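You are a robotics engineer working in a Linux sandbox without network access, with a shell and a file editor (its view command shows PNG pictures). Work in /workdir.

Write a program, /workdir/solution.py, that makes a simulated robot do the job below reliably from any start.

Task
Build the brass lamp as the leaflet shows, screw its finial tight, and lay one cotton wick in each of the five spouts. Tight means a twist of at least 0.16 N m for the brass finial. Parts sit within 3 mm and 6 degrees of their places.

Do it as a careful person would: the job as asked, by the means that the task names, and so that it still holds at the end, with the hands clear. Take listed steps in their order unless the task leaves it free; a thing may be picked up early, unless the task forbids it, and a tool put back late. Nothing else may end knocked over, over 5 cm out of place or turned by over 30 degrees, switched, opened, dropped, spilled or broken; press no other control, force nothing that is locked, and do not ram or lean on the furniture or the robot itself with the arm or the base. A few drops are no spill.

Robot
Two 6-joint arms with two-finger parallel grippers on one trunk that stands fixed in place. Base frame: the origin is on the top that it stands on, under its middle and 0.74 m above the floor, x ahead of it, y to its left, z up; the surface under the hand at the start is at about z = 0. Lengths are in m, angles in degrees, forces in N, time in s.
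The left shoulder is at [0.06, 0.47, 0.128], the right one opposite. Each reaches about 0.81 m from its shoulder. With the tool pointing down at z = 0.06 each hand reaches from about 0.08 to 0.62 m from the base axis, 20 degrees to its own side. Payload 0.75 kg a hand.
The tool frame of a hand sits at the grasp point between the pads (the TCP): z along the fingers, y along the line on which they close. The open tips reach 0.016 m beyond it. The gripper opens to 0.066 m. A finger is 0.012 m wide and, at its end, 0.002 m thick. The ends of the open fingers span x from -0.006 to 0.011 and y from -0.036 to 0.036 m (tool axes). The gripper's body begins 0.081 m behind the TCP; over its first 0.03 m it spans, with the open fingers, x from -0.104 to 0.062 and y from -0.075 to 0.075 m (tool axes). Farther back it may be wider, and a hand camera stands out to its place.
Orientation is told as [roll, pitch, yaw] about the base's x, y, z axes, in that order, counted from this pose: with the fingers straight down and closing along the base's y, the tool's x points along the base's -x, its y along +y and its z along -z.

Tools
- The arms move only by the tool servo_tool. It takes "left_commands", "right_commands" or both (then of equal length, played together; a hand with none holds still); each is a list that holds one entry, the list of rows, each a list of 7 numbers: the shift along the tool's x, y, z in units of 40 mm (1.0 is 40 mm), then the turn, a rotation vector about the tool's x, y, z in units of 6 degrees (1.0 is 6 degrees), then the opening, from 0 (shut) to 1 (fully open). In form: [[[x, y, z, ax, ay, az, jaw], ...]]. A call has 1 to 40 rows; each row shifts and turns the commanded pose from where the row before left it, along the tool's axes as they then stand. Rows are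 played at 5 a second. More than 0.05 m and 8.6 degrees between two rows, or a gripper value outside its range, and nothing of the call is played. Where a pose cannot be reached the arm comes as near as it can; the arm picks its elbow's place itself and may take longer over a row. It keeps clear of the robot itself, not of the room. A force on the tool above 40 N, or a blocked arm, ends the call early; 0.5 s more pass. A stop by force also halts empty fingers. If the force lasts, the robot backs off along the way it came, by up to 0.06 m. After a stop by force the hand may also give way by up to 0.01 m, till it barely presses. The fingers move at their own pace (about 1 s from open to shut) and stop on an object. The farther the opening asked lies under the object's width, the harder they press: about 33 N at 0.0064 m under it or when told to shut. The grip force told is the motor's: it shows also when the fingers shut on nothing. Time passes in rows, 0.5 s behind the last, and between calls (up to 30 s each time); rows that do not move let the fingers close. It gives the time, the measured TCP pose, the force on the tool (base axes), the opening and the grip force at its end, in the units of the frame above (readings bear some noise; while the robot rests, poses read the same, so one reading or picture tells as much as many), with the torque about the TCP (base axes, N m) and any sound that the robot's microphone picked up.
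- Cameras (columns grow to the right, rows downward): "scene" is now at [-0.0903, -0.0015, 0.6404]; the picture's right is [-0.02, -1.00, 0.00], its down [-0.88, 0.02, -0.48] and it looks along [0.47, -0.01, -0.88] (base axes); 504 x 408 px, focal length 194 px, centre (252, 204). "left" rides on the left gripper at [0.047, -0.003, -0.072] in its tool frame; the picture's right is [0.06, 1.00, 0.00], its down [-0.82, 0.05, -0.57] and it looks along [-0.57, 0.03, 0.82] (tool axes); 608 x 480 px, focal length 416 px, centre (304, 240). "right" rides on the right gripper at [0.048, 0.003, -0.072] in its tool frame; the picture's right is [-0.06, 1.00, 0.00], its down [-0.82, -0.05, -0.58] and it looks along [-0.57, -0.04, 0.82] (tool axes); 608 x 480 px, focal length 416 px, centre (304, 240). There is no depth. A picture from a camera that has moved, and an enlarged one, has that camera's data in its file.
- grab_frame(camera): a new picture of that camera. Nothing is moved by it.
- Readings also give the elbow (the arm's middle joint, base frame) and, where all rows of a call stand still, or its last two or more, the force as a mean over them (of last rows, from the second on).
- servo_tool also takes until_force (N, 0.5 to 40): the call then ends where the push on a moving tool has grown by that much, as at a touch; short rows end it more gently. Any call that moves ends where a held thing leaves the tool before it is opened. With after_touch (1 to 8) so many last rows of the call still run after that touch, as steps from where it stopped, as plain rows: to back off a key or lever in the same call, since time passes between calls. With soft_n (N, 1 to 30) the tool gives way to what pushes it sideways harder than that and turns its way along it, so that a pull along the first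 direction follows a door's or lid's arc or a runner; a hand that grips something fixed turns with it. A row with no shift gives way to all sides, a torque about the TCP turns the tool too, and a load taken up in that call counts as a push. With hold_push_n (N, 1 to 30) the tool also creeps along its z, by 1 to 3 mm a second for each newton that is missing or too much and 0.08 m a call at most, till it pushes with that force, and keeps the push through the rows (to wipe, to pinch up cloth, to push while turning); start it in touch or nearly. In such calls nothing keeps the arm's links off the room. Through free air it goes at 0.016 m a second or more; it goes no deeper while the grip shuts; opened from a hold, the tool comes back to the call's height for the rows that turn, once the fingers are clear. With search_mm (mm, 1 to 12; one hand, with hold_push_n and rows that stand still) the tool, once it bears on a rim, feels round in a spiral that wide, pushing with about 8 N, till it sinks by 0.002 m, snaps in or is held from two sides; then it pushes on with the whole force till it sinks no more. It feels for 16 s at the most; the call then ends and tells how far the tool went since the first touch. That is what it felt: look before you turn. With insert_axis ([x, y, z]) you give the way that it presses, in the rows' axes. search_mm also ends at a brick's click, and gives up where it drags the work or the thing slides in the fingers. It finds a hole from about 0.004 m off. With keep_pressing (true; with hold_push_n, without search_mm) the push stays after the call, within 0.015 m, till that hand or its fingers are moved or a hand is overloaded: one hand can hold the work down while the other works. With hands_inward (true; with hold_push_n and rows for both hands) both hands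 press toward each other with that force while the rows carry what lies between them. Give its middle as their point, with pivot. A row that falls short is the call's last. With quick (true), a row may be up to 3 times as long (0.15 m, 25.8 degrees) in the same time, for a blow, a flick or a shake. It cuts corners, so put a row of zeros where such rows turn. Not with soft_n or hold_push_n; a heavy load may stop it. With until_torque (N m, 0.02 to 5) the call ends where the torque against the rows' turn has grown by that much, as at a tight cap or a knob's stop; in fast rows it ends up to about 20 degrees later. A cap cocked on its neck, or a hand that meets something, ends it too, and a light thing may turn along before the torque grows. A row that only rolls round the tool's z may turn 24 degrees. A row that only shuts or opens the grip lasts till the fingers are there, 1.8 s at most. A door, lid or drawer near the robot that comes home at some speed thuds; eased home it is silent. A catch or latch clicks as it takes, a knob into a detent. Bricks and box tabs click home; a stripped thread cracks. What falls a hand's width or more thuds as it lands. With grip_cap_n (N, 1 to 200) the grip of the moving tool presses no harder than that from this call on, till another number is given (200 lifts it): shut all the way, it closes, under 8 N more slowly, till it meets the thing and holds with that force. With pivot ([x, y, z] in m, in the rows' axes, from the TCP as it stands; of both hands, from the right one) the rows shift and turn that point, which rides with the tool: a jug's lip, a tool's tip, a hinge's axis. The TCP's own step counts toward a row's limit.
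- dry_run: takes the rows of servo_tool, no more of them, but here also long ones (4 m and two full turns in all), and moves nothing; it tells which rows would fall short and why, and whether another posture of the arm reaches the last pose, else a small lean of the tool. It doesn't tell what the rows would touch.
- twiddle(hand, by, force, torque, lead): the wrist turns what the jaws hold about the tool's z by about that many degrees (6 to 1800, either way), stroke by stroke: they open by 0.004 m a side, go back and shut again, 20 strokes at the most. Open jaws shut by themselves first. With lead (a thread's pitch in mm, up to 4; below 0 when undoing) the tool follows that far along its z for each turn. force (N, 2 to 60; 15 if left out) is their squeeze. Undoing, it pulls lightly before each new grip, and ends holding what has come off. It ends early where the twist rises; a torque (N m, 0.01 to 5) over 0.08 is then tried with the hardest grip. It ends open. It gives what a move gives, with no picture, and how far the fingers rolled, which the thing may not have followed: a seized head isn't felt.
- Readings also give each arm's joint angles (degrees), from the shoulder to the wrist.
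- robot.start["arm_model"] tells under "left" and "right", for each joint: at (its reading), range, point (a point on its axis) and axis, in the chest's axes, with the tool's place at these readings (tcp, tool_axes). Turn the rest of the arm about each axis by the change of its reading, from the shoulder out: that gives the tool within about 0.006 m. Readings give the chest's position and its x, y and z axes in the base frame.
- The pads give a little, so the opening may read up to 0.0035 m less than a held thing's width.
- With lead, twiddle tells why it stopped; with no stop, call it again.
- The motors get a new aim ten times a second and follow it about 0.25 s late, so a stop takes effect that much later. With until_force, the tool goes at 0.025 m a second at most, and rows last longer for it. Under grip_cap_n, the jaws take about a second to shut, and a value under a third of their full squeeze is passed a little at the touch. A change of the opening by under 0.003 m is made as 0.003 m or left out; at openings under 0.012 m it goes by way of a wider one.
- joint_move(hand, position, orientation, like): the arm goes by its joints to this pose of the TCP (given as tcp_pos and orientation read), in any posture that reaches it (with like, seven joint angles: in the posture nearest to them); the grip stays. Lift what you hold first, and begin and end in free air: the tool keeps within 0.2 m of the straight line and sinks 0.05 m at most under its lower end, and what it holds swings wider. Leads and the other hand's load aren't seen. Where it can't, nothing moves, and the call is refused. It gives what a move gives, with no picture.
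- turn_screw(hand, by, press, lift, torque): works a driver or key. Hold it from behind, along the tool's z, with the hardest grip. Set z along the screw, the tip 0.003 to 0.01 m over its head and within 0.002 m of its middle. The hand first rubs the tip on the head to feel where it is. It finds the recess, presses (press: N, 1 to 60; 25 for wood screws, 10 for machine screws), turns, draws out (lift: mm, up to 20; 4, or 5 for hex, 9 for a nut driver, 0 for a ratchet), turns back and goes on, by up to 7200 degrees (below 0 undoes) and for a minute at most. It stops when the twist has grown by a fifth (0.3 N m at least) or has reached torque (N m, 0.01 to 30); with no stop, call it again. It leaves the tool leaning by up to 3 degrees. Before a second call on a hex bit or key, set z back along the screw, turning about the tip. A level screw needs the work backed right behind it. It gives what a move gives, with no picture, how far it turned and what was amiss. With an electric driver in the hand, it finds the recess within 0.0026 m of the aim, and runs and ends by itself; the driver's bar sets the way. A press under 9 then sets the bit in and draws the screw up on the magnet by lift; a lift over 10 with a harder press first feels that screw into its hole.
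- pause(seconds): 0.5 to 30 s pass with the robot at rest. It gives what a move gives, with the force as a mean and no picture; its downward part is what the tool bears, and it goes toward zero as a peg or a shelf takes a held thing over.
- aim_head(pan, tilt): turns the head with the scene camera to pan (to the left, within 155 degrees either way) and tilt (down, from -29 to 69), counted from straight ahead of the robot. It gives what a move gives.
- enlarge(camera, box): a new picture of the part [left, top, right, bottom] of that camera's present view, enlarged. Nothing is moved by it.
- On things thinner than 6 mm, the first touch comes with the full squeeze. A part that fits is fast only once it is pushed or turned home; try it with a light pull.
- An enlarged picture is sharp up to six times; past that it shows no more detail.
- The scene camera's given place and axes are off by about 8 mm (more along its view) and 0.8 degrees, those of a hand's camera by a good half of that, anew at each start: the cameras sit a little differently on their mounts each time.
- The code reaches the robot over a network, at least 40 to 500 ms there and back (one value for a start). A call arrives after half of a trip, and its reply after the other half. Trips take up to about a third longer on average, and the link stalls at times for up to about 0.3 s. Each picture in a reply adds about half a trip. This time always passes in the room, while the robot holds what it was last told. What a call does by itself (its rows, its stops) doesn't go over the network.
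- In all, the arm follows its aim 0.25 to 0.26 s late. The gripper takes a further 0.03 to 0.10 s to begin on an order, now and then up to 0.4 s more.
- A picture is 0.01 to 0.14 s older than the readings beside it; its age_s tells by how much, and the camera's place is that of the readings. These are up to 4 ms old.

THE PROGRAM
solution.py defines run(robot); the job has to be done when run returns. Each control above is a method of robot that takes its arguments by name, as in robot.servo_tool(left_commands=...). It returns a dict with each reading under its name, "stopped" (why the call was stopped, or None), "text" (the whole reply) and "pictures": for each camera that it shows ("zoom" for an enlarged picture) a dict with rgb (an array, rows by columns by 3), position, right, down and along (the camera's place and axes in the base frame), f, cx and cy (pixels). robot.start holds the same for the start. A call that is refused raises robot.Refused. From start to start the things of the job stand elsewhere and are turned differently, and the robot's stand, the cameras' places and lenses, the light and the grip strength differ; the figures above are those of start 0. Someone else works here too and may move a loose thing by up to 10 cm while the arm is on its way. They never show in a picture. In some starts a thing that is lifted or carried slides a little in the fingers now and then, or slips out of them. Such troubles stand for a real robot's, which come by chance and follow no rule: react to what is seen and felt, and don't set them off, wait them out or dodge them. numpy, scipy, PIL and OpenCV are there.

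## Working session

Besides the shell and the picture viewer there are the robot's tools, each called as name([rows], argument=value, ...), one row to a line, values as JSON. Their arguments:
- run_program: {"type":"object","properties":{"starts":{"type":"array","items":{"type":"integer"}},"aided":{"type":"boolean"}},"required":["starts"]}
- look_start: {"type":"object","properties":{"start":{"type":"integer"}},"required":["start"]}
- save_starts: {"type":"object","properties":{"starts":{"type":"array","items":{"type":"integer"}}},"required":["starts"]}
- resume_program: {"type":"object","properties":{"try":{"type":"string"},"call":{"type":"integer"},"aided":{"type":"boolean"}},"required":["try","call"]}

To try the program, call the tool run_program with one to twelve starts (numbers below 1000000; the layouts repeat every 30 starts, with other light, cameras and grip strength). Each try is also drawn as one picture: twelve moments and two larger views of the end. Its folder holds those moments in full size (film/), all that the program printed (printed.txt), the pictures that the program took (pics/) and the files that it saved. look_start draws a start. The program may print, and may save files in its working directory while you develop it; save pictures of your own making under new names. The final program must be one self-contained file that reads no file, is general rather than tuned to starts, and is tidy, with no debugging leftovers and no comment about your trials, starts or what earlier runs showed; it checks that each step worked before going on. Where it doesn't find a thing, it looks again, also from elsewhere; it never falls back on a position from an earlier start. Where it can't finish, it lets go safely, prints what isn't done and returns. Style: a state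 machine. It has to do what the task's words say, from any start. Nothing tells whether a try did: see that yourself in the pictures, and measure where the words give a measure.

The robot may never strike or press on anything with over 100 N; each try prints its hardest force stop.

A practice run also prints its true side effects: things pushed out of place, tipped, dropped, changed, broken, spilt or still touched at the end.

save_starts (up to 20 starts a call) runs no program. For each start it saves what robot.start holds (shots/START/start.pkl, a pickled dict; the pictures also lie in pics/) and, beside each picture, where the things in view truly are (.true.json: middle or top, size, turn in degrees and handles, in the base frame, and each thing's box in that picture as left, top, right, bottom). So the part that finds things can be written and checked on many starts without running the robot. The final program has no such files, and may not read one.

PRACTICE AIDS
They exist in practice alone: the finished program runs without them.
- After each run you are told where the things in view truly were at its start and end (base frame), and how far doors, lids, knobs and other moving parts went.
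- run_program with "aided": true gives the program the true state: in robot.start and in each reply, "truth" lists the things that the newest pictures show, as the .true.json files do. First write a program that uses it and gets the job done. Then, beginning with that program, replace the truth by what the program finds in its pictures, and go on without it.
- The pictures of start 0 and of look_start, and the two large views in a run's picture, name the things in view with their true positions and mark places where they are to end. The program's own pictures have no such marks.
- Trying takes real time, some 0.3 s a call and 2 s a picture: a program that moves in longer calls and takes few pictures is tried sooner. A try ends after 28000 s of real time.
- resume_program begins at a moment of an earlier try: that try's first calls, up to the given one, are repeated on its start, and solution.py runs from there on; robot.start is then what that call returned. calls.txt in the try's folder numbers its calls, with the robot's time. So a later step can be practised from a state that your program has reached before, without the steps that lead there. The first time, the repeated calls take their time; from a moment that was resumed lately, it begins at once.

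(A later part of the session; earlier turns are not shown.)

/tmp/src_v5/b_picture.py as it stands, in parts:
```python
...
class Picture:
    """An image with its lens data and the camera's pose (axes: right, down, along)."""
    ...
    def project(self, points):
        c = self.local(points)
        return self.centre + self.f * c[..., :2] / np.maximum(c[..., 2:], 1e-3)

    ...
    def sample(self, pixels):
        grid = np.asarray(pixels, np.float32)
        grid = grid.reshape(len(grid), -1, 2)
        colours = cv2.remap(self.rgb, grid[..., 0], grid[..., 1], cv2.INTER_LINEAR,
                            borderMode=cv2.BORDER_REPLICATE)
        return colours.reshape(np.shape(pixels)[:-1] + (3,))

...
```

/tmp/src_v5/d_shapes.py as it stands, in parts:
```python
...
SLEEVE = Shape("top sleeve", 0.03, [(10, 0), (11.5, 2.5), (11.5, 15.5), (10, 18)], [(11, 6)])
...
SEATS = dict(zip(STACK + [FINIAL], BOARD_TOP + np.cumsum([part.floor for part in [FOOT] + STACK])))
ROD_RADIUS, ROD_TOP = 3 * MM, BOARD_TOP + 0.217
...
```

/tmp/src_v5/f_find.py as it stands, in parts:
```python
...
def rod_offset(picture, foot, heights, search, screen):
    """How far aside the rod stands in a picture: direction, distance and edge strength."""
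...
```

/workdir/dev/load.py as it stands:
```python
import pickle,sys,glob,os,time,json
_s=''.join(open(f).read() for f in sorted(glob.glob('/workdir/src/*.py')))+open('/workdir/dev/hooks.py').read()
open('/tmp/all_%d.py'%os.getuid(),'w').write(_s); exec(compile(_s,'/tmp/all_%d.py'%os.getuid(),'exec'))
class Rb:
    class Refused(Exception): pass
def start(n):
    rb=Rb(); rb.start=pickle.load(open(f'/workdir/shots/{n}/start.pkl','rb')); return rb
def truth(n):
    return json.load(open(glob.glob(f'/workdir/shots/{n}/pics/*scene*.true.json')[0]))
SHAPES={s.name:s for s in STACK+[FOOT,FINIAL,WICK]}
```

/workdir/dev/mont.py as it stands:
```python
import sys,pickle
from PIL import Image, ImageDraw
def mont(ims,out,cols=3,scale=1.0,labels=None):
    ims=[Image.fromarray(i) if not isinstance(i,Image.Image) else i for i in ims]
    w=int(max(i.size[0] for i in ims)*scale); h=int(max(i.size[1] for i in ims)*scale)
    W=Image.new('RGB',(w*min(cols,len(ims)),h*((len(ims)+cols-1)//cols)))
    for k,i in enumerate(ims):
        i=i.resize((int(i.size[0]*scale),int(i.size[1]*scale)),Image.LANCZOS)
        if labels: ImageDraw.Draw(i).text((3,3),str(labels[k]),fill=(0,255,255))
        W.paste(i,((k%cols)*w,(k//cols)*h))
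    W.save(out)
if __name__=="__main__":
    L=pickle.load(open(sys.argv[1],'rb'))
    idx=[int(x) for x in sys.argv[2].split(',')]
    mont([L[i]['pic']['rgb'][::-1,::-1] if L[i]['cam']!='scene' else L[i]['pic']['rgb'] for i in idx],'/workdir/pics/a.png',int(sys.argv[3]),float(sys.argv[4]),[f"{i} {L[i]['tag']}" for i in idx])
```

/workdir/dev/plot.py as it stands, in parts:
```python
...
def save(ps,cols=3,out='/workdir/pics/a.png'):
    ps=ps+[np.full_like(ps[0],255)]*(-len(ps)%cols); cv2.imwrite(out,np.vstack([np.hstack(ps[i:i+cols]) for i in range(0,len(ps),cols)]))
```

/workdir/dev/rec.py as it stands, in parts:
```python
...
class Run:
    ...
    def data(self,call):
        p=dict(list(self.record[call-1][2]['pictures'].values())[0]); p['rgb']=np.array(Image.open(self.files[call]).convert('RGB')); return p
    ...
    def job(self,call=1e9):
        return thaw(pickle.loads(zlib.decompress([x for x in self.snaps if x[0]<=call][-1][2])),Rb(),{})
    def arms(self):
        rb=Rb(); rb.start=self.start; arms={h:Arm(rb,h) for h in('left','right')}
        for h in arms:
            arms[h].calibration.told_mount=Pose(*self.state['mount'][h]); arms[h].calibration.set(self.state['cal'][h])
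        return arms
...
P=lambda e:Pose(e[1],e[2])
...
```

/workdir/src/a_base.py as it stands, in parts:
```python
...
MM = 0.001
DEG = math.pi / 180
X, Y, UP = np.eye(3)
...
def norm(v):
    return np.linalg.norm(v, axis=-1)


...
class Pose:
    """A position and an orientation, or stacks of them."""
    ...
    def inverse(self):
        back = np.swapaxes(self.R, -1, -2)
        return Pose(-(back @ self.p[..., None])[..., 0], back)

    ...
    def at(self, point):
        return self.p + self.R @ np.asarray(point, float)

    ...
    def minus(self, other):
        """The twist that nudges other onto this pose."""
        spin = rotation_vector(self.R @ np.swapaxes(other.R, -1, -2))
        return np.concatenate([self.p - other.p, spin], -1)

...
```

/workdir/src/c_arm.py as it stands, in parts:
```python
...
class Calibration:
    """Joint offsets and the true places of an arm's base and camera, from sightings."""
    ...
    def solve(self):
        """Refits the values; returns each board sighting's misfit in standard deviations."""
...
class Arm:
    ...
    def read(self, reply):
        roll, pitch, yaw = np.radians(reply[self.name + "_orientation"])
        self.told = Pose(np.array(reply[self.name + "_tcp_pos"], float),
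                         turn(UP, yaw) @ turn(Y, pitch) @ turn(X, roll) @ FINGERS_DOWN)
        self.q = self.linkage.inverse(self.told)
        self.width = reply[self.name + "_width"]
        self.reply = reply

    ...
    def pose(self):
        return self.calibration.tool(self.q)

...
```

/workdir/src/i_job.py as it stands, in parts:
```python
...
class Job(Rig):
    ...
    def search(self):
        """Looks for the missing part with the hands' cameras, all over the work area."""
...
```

View /workdir/pics/a.png

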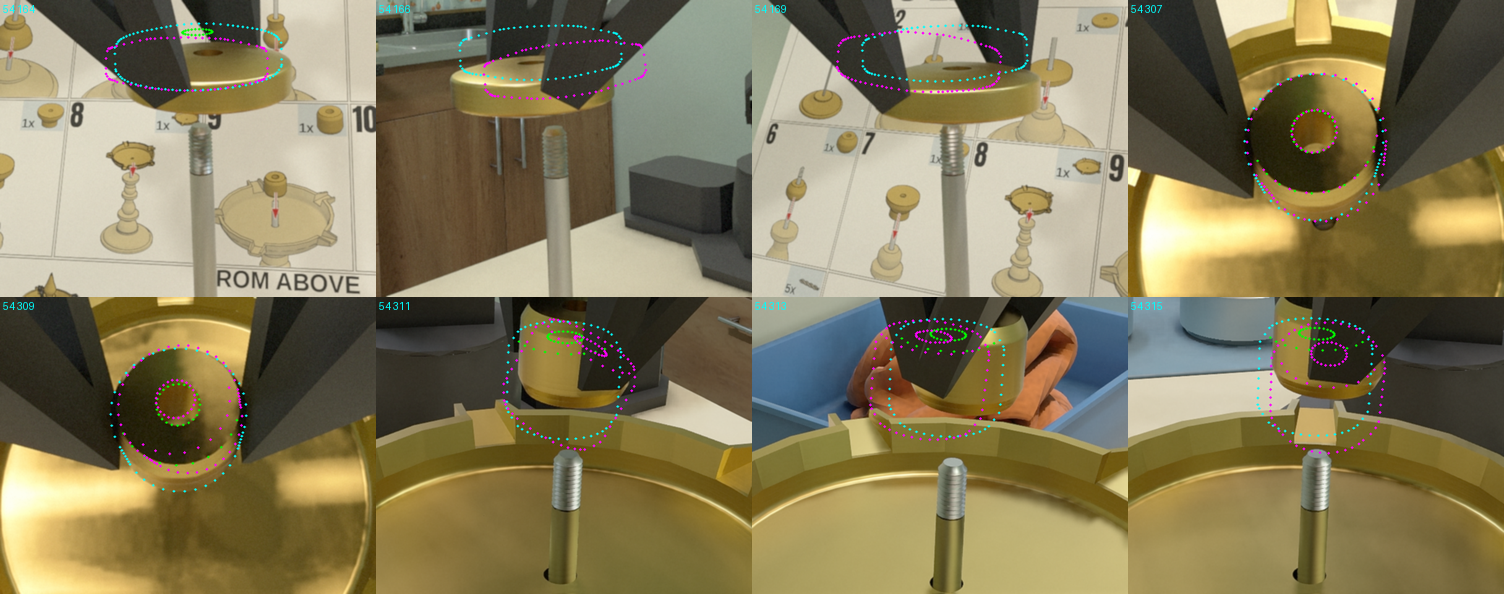

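```bash
cd /workdir; cat > dev/t60.py <<'EOF'
exec(open('/workdir/dev/rec.py').read().split("if __name__")[0])
import re
for d in sorted(glob.glob('/workdir/runs/01[678]*')):
    txt=open(d+'/printed.txt').read().split('\n'); arm=None; out={'left':[],'right':[]}; bad=0
    for l in txt:
        m=re.search(r'plan .* (thread|start_finial) (left|right)',l)
        if m: arm=m.group(2)
        m=re.search(r'sight (left|right) sup ([\d.]+) n (\d+).* dz ([-\d.]+)',l)
        if m and m.group(1)!=arm:
            if float(m.group(2))>0.3: out[arm].append(float(m.group(4)))
            else: bad+=1
    print(os.path.basename(d).ljust(12),'bad',bad,'L',np.array(out['left']).round(0).astype(int),'R',np.array(out['right']).round(0).astype(int))
r=Run('018_start54'); job=r.job(165)
for name,arm in job.arms.items():
    arm.read(r.record[162][2]); c=arm.calibration; p0=arm.pose; v0=c.values.copy()
    Calibration.DOUBT[5]=1.2*DEG; c.solve(); print(name,arm.pose.minus(p0)[:3]/MM,np.degrees(c.offsets)); Calibration.DOUBT[5]=2.5*DEG
EOF
python dev/t60.py
```

```text
016_start0   bad 2 L [ 4  5  0 -1  3  1  1] R [1 4 1 2 0 1]
016_start1   bad 0 L [ 3  6  1  1  0  1  0 -1  0  0  0  2  2  0  0  0 -1  0  0  1  1  2] R [ 1 -1]
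016_start13  bad 0 L [ 2  4  1  0  1  0  0  0  0  1  0  0  0  1 -1] R [-2 -1  0]
016_start14  bad 1 L [ 0  2  1  1  1  0  0 -3 -1 -1  2  2  1  2] R [-3 -5]
016_start18  bad 0 L [ 2  3  3  2  5  0 -1  0] R [-3 -5 -1 -1  0]
016_start2   bad 0 L [ 3  4  2  1 -1  0  0  0  0  0  1 -1] R [-1  0]
016_start22  bad 0 L [ 3  2  1  1  2  2  1  1  0 -1  2  1] R [-2 -1]
016_start27  bad 0 L [-2 -3 -1 -1 -1  0  0 -2  0  0] R [-1 -1]
016_start3   bad 0 L [2 3 0 1 2 0 1 0 2] R [-2 -1  2]
016_start4   bad 0 L [ 1  2 -1  0  1  0 -1  0  0 -1 -1  1  3] R [-2  0]
016_start5   bad 3 L [5 7 2 2 3 2 2 2 2] R [-2 -1 -4 -1 -2 -4]
016_start7   bad 0 L [4 6 1 0 0 0 0 0] R []
017_start36  bad 0 L [-3 -2 -1 -1 -1 -1 -3 -3  0  0  0  0  1  1] R [-3 -3]
017_start38  bad 0 L [ 2  2 -1 -1  0  0  0  0  0  3  3  2  2] R [-2 -2]
017_start39  bad 0 L [2 3 1 0 1 0 0 0 0] R [-1 -1  1  2]
017_start40  bad 1 L [-5 -4 -3 -4 -5 -4 -4 -5 -4 -2 -5 -4 -1  1] R [ 0 -2]
017_start41  bad 0 L [4 1 1 0 0 1 1 2] R [-2 -2  0]
017_start42  bad 0 L [4 5 4 4 4 2 3 2 2 3 2 2 3] R [-2 -3]
017_start45  bad 1 L [ 4  5  0  0 -2  0  1  0] R [-4 -4  0  0 -2]
017_start46  bad 0 L [-1  0 -3  0 -1 -1 -2 -4 -3] R [ 0 -1 -4  3]
017_start47  bad 0 L [ 0 -1  0  0  0  1  1  0  1  1  2  2] R [-2 -1 -2]
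017_start49  bad 0 L [] R []
017_start50  bad 0 L [1 1 2 0 2 1] R [-4 -6  0  0  3  4]
017_start51  bad 0 L [ 2  4  1  1  2  1 -1  1] R [-1  2  1 -1]
018_start53  bad 0 L [ 4  5 -2  1 -1 -1 -1 -1 -1 -3] R [ 0 -2  2]
018_start54  bad 8 L [ 3  4  0 -1  0 -2 -3 -1 -3 -2] R [1 4 4 3 3 6]
018_start55  bad 0 L [ 0 -1  0  1  1  2  2  1  0  2  0  3  1  3  3] R [ 1 -1]
018_start56  bad 1 L [ 1  1  3  1  0  0  0  1  0  0 -1 -1] R [-3 -2]
018_start58  bad 0 L [ 0  1 -2 -2 -4  0 -1 -2 -2 -1 -2] R [-1 -1]
018_start59  bad 0 L [ 2  0 -2  1  1  0 -1  0] R [-1 -1  1  0  1]
018_start61  bad 4 L [ 2  3  2  2  3  3  2  2  3  2 -1  0  2  2  2  3  3  6  6  7  7] R [-3 -4]
018_start69  bad 0 L [4 4 1 1 2 5 1 1 2 1 1 1 1] R [-2 -1  1  0]
018_start72  bad 0 L [3 4 2 1 2 1 0 2 1 0 1 1 0] R [-2 -5]
018_start73  bad 1 L [4 7 4 2 3 3 1 3] R [-3 -1]
018_start79  bad 5 L [9 3 3 4 2 2 2] R [-5 -4 -2 -2 -2 -4]
018_start82  bad 0 L [-2 -2 -2 -3  0 -1  0  0  0 -1  1  0  1  1] R [-2 -2]
left [-0.   -0.04 -0.02] [-0.52  0.67  0.18  3.69  2.57  3.68]
right [ 0. -0. -0.] [-0.35  0.06  0.2   2.    2.13  0.43]
```

```bash
cd /workdir; cat > dev/t61.py <<'EOF'
exec(open('/workdir/dev/rec.py').read().split("if __name__")[0])
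S=[]
for d in sorted(glob.glob('/workdir/runs/01[678]*')):
    tag=os.path.basename(d); r=Run(tag)
    for k in r.kept:
        if k.get('kind')=='sight':
            c=k['picture'][1]
            cam=r.record[c-1][1]['camera']
            eye=k['picture'][2]; pose=P(k['pose'])
            if norm(eye-pose.p)<0.15: continue
            S.append(dict(tag=tag,call=c,cam=cam,data=r.data(c),eye=Pose(*k['picture'][2:]),pose=pose,fit=P(k['fit']),rod=k['rod'],screen=k['screen'],shape=k['shape']))
print(len(S))
for s in S:
    s['eye']=(s['eye'].p,s['eye'].R); s['pose']=(s['pose'].p,s['pose'].R); s['fit']=(s['fit'].p,s['fit'].R); s['data']['rgb']=cv2.imencode('.png',s['data']['rgb'])[1]
pickle.dump(S,open('/tmp/sights.pkl','wb'))
EOF
python dev/t61.py; cat > dev/t62.py <<'EOF'
exec(open('/workdir/dev/rec.py').read().split("if __name__")[0])
S=pickle.load(open('/tmp/sights.pkl','rb'))
def pic(s):
    d=dict(s['data']); d['rgb']=cv2.imdecode(d['rgb'],1); p=Picture(d); p.pose=Pose(*s['eye']); return p
def side(s,p):
    shape=SHAPES[s['shape']]; fit=Pose(*s['fit'])
    lowest = max(ROD_TOP - 0.035, SEATS[shape] + (13 if shape is SLEEVE else 1) * MM)
    eye = fit.inverse().at(p.pose.p)
    covered = shape.radius * max(eye[2] - ROD_TOP + fit.p[2], 0) / norm(eye[:2])
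    return rod_offset(p, s['rod'], (lowest, min(ROD_TOP - 2 * MM, fit.p[2] - covered - MM)), 5 * MM, s['screen'])
def strip(s,p):
    aside,off,st=side(s,p)
    pts=s['rod']+(ROD_TOP+np.arange(14,-22,-0.2)*MM)[:,None,None]*UP+(off+np.arange(-7,7.01,0.2)*MM)[:,None]*aside
    return (255*(p.sample(p.project(pts))/255)**0.7).astype(np.uint8)
if __name__=='__main__':
    ims=[];rng=np.random.default_rng(0)
    for i in rng.permutation(len(S))[:100]:
        s=S[i]; im=np.ascontiguousarray(strip(s,pic(s))); im[70,:8]=(255,0,0); ims.append(im)
    rows=[np.hstack(ims[k:k+20]) for k in range(0,100,20)]
    Image.fromarray(np.vstack(rows)).save('/workdir/pics/a.png')
EOF
python dev/t62.py
```

```text
532
```

View /workdir/pics/a.png

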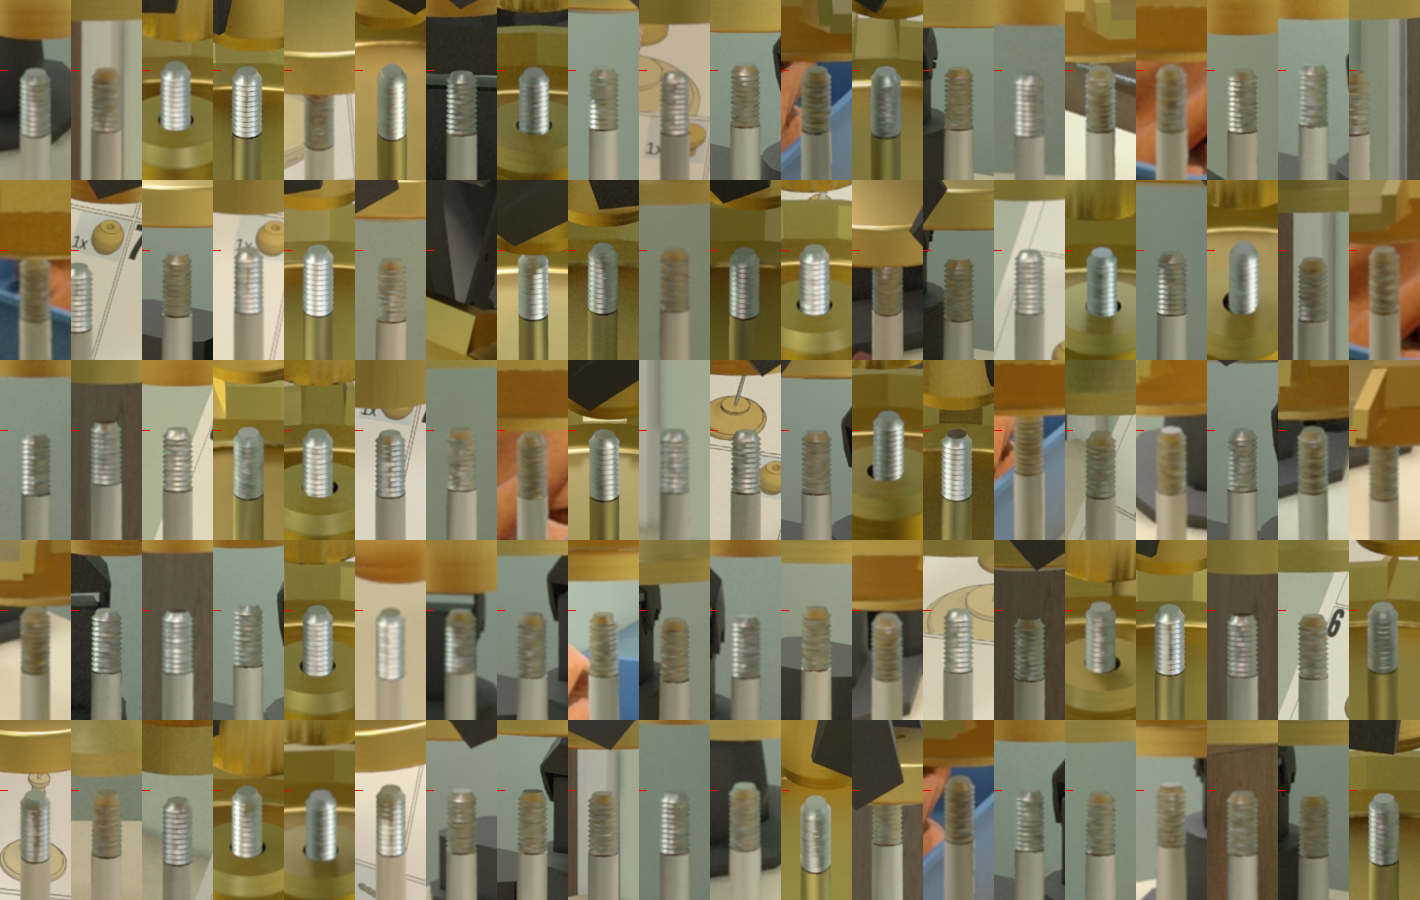

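```bash
cd /workdir; wc -l src/*.py; ls dev runs | head -150
```

```text
   148 src/a_base.py
   247 src/b_picture.py
   316 src/c_arm.py
   256 src/d_shapes.py
   197 src/e_world.py
   245 src/f_find.py
   347 src/g_plan.py
   135 src/h_rig.py
   787 src/i_job.py
  2678 total
dev:
build.py
cal2_0_left.pkl
cal2_0_right.pkl
cal2_11_left.pkl
cal2_11_right.pkl
cal2_13_left.pkl
cal2_13_right.pkl
cal_007_start0_left.pkl
cal_007_start0_right.pkl
cal_007_start11_left.pkl
cal_007_start11_right.pkl
cal_007_start13_left.pkl
cal_007_start13_right.pkl
e1.py
edit.py
ex1.py
ex2.py
ex3.py
ex4.py
ex5.py
ex6.py
ex7.py
ex8.py
ex_base.py
fing.py
fitk.py
fr.py
fr2.py
fr3.py
hooks.py
kin.py
load.py
mock.py
mockall.sh
mont.py
plot.py
pnp.py
pnp_007_start0.pkl
pnp_007_start11.pkl
pnp_007_start13.pkl
prof.py
rec.py
rect.py
t1.py
t10.py
t11.py
t12.py
t13.py
t14.py
t15.py
t16.py
t17.py
t18.py
t19.py
t2.py
t20.py
t21.py
t22.py
t23.py
t24.py
t25.py
t26.py
t27.py
t28.py
t29.py
t3.py
t30.py
t31.py
t32.py
t33.py
t34.py
t35.py
t36.py
t37.py
t38.py
t39.py
t4.py
t40.py
t41.py
t42.py
t43.py
t44.py
t45.py
t5.py
t50.py
t51.py
t52.py
t53.py
t54.py
t55.py
t56.py
t57.py
t58.py
t59.py
t6.py
t60.py
t61.py
t62.py
t7.py
t8.py
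t9.py
tr.py
wk.py

runs:
002_start1
004_start0
005_start0
006_start0
007_start0
007_start11
007_start13
008_start11
009_start0
010_start0
010_start4
011_start0
012_start0
013_start4
014_start4
015_start0
015_start1
015_start11
015_start13
015_start18
015_start2
015_start4
015_start7
016_start0
016_start1
016_start13
016_start14
016_start18
016_start2
016_start22
016_start27
016_start3
016_start4
016_start5
016_start7
017_start36
017_start38
017_start39
017_start40
017_start41
017_start42
017_start45
017_start46
017_start47
```

```bash
cd /workdir; cat src/a_base.py src/b_picture.py
```

```text
"""Builds the brass lamp: stem pieces, oil dish, sleeve, finial and five wicks.

The work board defines the frame in which everything is planned. Each arm calibrates
itself against the board's edges and its own fingers, parts are located by fitting their
outlines to pictures, and a state machine (class Job) runs and checks the leaflet's steps.
Lengths are in metres and angles in radians unless a name says otherwise.
"""
import itertools
import math
from dataclasses import dataclass

import cv2
import numpy as np
from scipy import ndimage
from scipy.optimize import least_squares
from scipy.sparse.csgraph import dijkstra

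MM = 0.001
DEG = math.pi / 180
X, Y, UP = np.eye(3)


class Setback(Exception):
    """A step did not work out; the state machine looks again and retries."""


# ---------------------------------------------------------------------------- geometry

def norm(v):
    return np.linalg.norm(v, axis=-1)


def unit(v):
    v = np.asarray(v, float)
    return v / np.maximum(norm(v), 1e-12)[..., None]


def flat(v):
    return np.asarray(v, float) * [1, 1, 0]


def wrap(angle):
    return (angle + math.pi) % (2 * math.pi) - math.pi


def heading(angle):
    return np.stack([np.cos(angle), np.sin(angle), np.zeros_like(angle, float)], -1)


def angle_between(a, b):
    return np.arccos(np.clip(np.sum(unit(a) * unit(b), -1), -1, 1))


def rotation(vector):
    """Rotation matrices for rotation vectors."""
    vector = np.asarray(vector, float)
    angle = norm(vector)[..., None, None]
    k = np.cross(np.eye(3), unit(vector)[..., None, :])
    return np.eye(3) + np.sin(angle) * k + (1 - np.cos(angle)) * k @ k


def turn(axis, angle):
    return rotation(np.multiply.outer(angle, axis))


def rotation_vector(R):
    """Inverse of rotation(), for angles short of a half turn."""
    skew = np.stack([R[..., 2, 1] - R[..., 1, 2], R[..., 0, 2] - R[..., 2, 0],
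                     R[..., 1, 0] - R[..., 0, 1]], -1) / 2
    cosine = (np.trace(R, axis1=-2, axis2=-1) - 1) / 2
    return unit(skew) * np.arctan2(norm(skew), cosine)[..., None]


def swing(a, b):
    """The shortest rotation that takes direction a to direction b."""
    axis = np.cross(a, b)
    if norm(axis) < 1e-9:
        axis = np.cross(a, X if abs(a[0]) < 0.9 else Y)
    return rotation(unit(axis) * angle_between(a, b))


@dataclass
class Pose:
    """A position and an orientation, or stacks of them."""
    p: np.ndarray
    R: np.ndarray

    def __matmul__(self, other):
        return Pose(self.p + (self.R @ other.p[..., None])[..., 0], self.R @ other.R)

    def __getitem__(self, index):
        return Pose(self.p[index], self.R[index])

    @property
    def axis(self):
        return self.R[..., 2]

    def inverse(self):
        back = np.swapaxes(self.R, -1, -2)
        return Pose(-(back @ self.p[..., None])[..., 0], back)

    def apply(self, points):
        return points @ np.swapaxes(self.R, -1, -2) + self.p[..., None, :]

    def at(self, point):
        return self.p + self.R @ np.asarray(point, float)

    def shifted(self, shift):
        return Pose(self.p + shift, self.R)

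    def nudged(self, twist):
        """Shifted by twist[:3] and turned about its own origin by twist[3:]."""
        return Pose(self.p + twist[..., :3], rotation(twist[..., 3:]) @ self.R)

    def minus(self, other):
        """The twist that nudges other onto this pose."""
        spin = rotation_vector(self.R @ np.swapaxes(other.R, -1, -2))
        return np.concatenate([self.p - other.p, spin], -1)

    def flattened(self):
        """As a plain list of poses, whatever the shape of the stack."""
        shape = np.broadcast_shapes(self.p.shape[:-1], self.R.shape[:-2])
        return Pose(np.broadcast_to(self.p, shape + (3,)).reshape(-1, 3),
                    np.broadcast_to(self.R, shape + (3, 3)).reshape(-1, 3, 3))

    @staticmethod
    def stack(poses):
        return Pose(np.array([pose.p for pose in poses]), np.array([pose.R for pose in poses]))

    @staticmethod
    def upright(point, yaw=0.0):
        return Pose(point + np.zeros(np.shape(yaw) + (3,)), turn(UP, yaw))

    @staticmethod
    def along(point, axis):
        return Pose(np.asarray(point, float),
                    turn(UP, math.atan2(axis[1], axis[0])) @ turn(Y, angle_between(axis, UP)))


ORIGIN = Pose(np.zeros(3), np.eye(3))
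FINGERS_DOWN = np.diag([-1.0, 1.0, -1.0])


def tool_axes(yaw, tilt=0.0):
    """Fingers down, then swung by tilt to point toward the heading yaw."""
    return turn(UP, yaw) @ turn(Y, -np.asarray(tilt)) @ FINGERS_DOWN


# ---------------------------------------------------------------------------- pictures

def ramp(value, low, high):
    return np.clip((value - low) / (high - low), 0, 1)


def redness(rgb):
    return np.log((rgb[..., 0] + 6) / (rgb[..., 1] + 6))


def yellowness(rgb):
    return np.log((rgb[..., 1] + 6) / (rgb[..., 2] + 6))


def is_brass(rgb):
    return ramp(yellowness(rgb), 0.3, 0.5)


def is_board(rgb):
    return ramp(redness(rgb), 0.26, 0.38) * ramp(yellowness(rgb), 0.45, 0.33)


def is_pale(rgb):
    return (ramp(rgb[..., 1], 45, 70) * ramp(redness(rgb), 0.3, 0.2)
            * ramp(yellowness(rgb), 0.5, 0.38))


def is_grey(rgb):
    return ramp(rgb[..., 1], 25, 45) * ramp(redness(rgb), 0.25, 0.15) * ramp(yellowness(rgb), 0.42, 0.25)


def cotton_edge(inner, outer):
    return is_grey(inner) * (1 - 0.8 * is_grey(outer))


def board_edge(inner, outer):
    return is_board(inner) * is_pale(outer)


def finger_edge(inner, outer):
    inner, outer = inner.max(-1), outer.max(-1)
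    return ramp(inner, 75, 55) * ramp(outer - inner, 15, 35)


def brass_edge(inner, outer):
    return (0.1 + 0.9 * is_brass(inner)) * (1 - 0.85 * is_brass(outer))


def stacked_edge(inner, outer):
    """The edge of a brass part that may have other brass behind it."""
    return (0.1 + 0.9 * is_brass(inner)) * (1 - 0.5 * is_brass(outer))


def shiny_edge(inner, outer):
    """The edge of brass that may be white with glare."""
    return (0.1 + 0.9 * np.maximum(is_brass(inner), ramp(inner[..., 1], 195, 220))) * (1 - 0.6 * is_brass(outer))


def wall_top_edge(inner, outer):
    return is_brass(inner) * ramp(outer[..., 1] / (inner[..., 1] + 4), 1.1, 1.4)


def wall_foot_edge(inner, outer):
    return wall_top_edge(outer, inner)


def hole_edge(inner, outer):
    return ramp(outer[..., 1] / (inner[..., 1] + 4), 1.2, 1.8) * ramp(yellowness(outer), 0.1, 0.3)


class Picture:
    """An image with its lens data and the camera's pose (axes: right, down, along)."""

    def __init__(self, data):
        self.rgb = cv2.GaussianBlur(np.asarray(data["rgb"], np.float32), (0, 0), 0.7)
        self.size = np.array(self.rgb.shape[1::-1])
        self.f = data["f"]
        self.centre = np.array([data["cx"], data["cy"]]) - 0.5
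        u, _, v = np.linalg.svd(np.column_stack([data["right"], data["down"], data["along"]]))
        self.told = Pose(np.array(data["position"], float), u @ v)
        self.pose = self.told

    def local(self, points):
        return (points - self.pose.p) @ self.pose.R

    def project(self, points):
        c = self.local(points)
        return self.centre + self.f * c[..., :2] / np.maximum(c[..., 2:], 1e-3)

    def ray(self, pixels):
        xy = (np.asarray(pixels, float) - self.centre) / self.f
        return unit(np.concatenate([xy, np.ones_like(xy[..., :1])], -1)) @ self.pose.R.T

    def on_level(self, pixels, z):
        """Where the rays through these pixels meet the height z."""
        ray = self.ray(pixels)
        return self.pose.p + ray * (z - self.pose.p[2]) / np.minimum(ray[..., 2:], -1e-3)

    def shows(self, points, margin=3):
        pixels = self.project(points)
        return np.all((pixels > margin) & (pixels < self.size - 1 - margin), -1)

    def scale(self, point):
        """Pixels per metre at that point."""
        return self.f / max(self.local(point)[2], 0.01)

    def sample(self, pixels):
        grid = np.asarray(pixels, np.float32)
        grid = grid.reshape(len(grid), -1, 2)
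        colours = cv2.remap(self.rgb, grid[..., 0], grid[..., 1], cv2.INTER_LINEAR,
                            borderMode=cv2.BORDER_REPLICATE)
        return colours.reshape(np.shape(pixels)[:-1] + (3,))

    def across(self, points, normals):
        """Image directions across an outline, and pixels gained that way per metre moved."""
        c = self.local(points)
        direction = unit((normals @ self.pose.R)[:, :2])
        lean = -np.sum(direction * c[:, :2], -1, keepdims=True) / c[:, 2:]
        return direction, self.f / c[:, 2:] * np.hstack([direction, lean]) @ self.pose.R.T

    def edges(self, points, normals, judge, reach):
        """Offsets (pixels, outward) of the best colour step near each outline point."""
        steps = np.arange(-math.ceil(reach) - 3, math.ceil(reach) + 3.1, 0.5)
        direction, _ = self.across(points, normals)
        pixels = self.project(points)[:, None] + direction[:, None] * steps[:, None]
        strip = self.sample(pixels)
        logs = np.log(strip + 12)
        score = (np.minimum(norm(logs[:, 8:-4] - logs[:, 4:-8]), 1.5)
                 * judge(strip[:, 1:-11], strip[:, 11:-1])
                 * np.all((pixels[:, 6:-6] > 3) & (pixels[:, 6:-6] < self.size - 4), -1))
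        best = np.argmax(score * (1 - 0.4 * (steps[6:-6] / (reach + 1)) ** 2), 1)
        rows = np.arange(len(points))[:, None]
        window = best[:, None] + np.arange(1, 12)
        colours = strip[rows, window]
        slope = np.sum(np.diff(colours, axis=1) * unit(colours[:, 8] - colours[:, 2])[:, None], -1)
        slope = np.maximum(slope - 0.35 * slope.max(1, keepdims=True), 1e-6)
        offset = np.sum(slope * (steps[window[:, :-1]] + 0.25), 1) / slope.sum(1)
        return offset, ramp(score[rows[:, 0], best], 0.06, 0.25)


def sight_normals(eye, points, tangents, outward):
    """Outward normals of the planes through the eye and each piece of an edge."""
    normals = unit(np.cross(points - eye, tangents))
    return normals * np.sign(np.sum(normals * outward, -1, keepdims=True) + 1e-12)


@dataclass
class Fit:
    """A fitted pose, with the information that the pictures gave and how well they agree."""
    pose: Pose
    information: np.ndarray
    pull: np.ndarray
    support: float
    count: int


def fit_outline(outline, pictures, pose, prior, reaches, anchor=None, trust=40):
    """Moves a model until its outline lies on the pictures' edges.

    outline(picture, pose) yields (points, normals, judge) groups. prior is a 6x6
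    information matrix that ties the pose to anchor. reaches are the search widths, in
    pixels, of the successive rounds. A group counts as at most trust independent points.
    """
    anchor = anchor or pose
    for reach in reaches:
        slopes, offsets, weights, found = [np.zeros((0, 6))], [[]], [[]], [[]]
        for picture in pictures:
            for points, normals, judge in outline(picture, pose):
                seen = picture.shows(points)
                if seen.any():
                    points, normals = points[seen], normals[seen]
                    offset, strength = picture.edges(points, normals, judge, reach)
                    gain = picture.across(points, normals)[1]
                    slopes.append(np.hstack([gain, np.cross(points - pose.p, gain)]))
                    offsets.append(offset)
                    weights.append(strength * min(1, trust / len(points)) / 0.7 ** 2)
                    found.append(strength)
        slopes, offsets, weights, found = map(np.concatenate, (slopes, offsets, weights, found))
        drift, step = anchor.minus(pose), np.zeros(6)
        for width in np.geomspace(reach, max(0.8, reach / 5), 5):
            agreed = weights / (1 + ((offsets - slopes @ step) / width) ** 2) ** 2
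            information = slopes.T @ (agreed[:, None] * slopes)
            step = np.linalg.solve(information + prior,
                                   slopes.T @ (agreed * offsets) + prior @ drift)
        pose = pose.nudged(step)
    misses = offsets - slopes @ step
    close = found * ramp(np.abs(misses), 2.2, 1.0)
    return Fit(pose, information, slopes.T @ (agreed * misses),
               float(close.sum() / max(len(close), 1)), len(close))


def spread(shift, tilt):
    """A prior with these standard deviations of position and orientation."""
    return np.diag(np.concatenate([np.ones(3) / shift, np.ones(3) / tilt]) ** 2)


# ---------------------------------------------------------------------------- the board

BOARD_HALF = np.array([0.14, 0.29])
BOARD_TOP, BOARD_ROUNDING = 0.012, 0.0035
RAIL_TOP, RAIL_OFFSET, RAIL_HALF = 0.02, 0.017, np.array([0.003, 0.09, 0.02])


def board_outline(picture, board):
    eye = board.inverse().at(picture.pose.p)
    for side in (X, -X, Y, -Y):
        along = np.cross(UP, side)
        depth, length = abs(side[:2] @ BOARD_HALF), abs(along[:2] @ BOARD_HALF)
        height = BOARD_ROUNDING if eye @ side > depth else BOARD_TOP - BOARD_ROUNDING
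        points = (side * (depth - BOARD_ROUNDING) + UP * height
                  + np.outer(np.arange(-length + 0.01, length - 0.005, 0.006), along))
        points = points[unit(eye - points)[:, 2] > 0.36]
        normals = sight_normals(eye, points, along, side)
        yield board.apply(points + BOARD_ROUNDING * normals), normals @ board.R.T, board_edge


def find_board(picture):
    """The board's pose from the largest red area, or None."""
    red = ndimage.binary_opening(is_board(picture.rgb) > 0.5)
    rows, columns = np.nonzero(red)
    points = picture.on_level(np.column_stack([columns, rows]), BOARD_TOP)
    red[rows, columns] = norm(points - [0.3, 0, 0]) < 0.55
    labels, count = ndimage.label(red)
    if count == 0:
        return None
    rows, columns = np.nonzero(labels == np.argmax(np.bincount(labels.ravel())[1:]) + 1)
    points = picture.on_level(np.column_stack([columns, rows]), BOARD_TOP)[:, :2]
    middle, sides, angle = cv2.minAreaRect(points.astype(np.float32))
    if np.abs(np.sort(sides) - 2 * BOARD_HALF).max() > 0.06:
        return None
    angle = angle * DEG + (math.pi / 2 if sides[0] > sides[1] else 0)
    return Pose.upright([*middle, 0], wrap(2 * angle) / 2)


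def sight_board(picture, board, doubt, reaches):
    """Fits the board in a picture; doubt is that of the camera's place and direction."""
    about_camera = Pose(picture.pose.p, np.eye(3))
    offset = about_camera.inverse() @ board
    return fit_outline(lambda picture, pose: board_outline(picture, pose @ offset), [picture],
                       about_camera, spread(*doubt), reaches, trust=12)


def corrected_camera(picture, fit):
    """The camera pose at which the fitted model would be where it truly is."""
    return Pose(picture.pose.p, np.eye(3)) @ fit.pose.inverse() @ picture.pose
```

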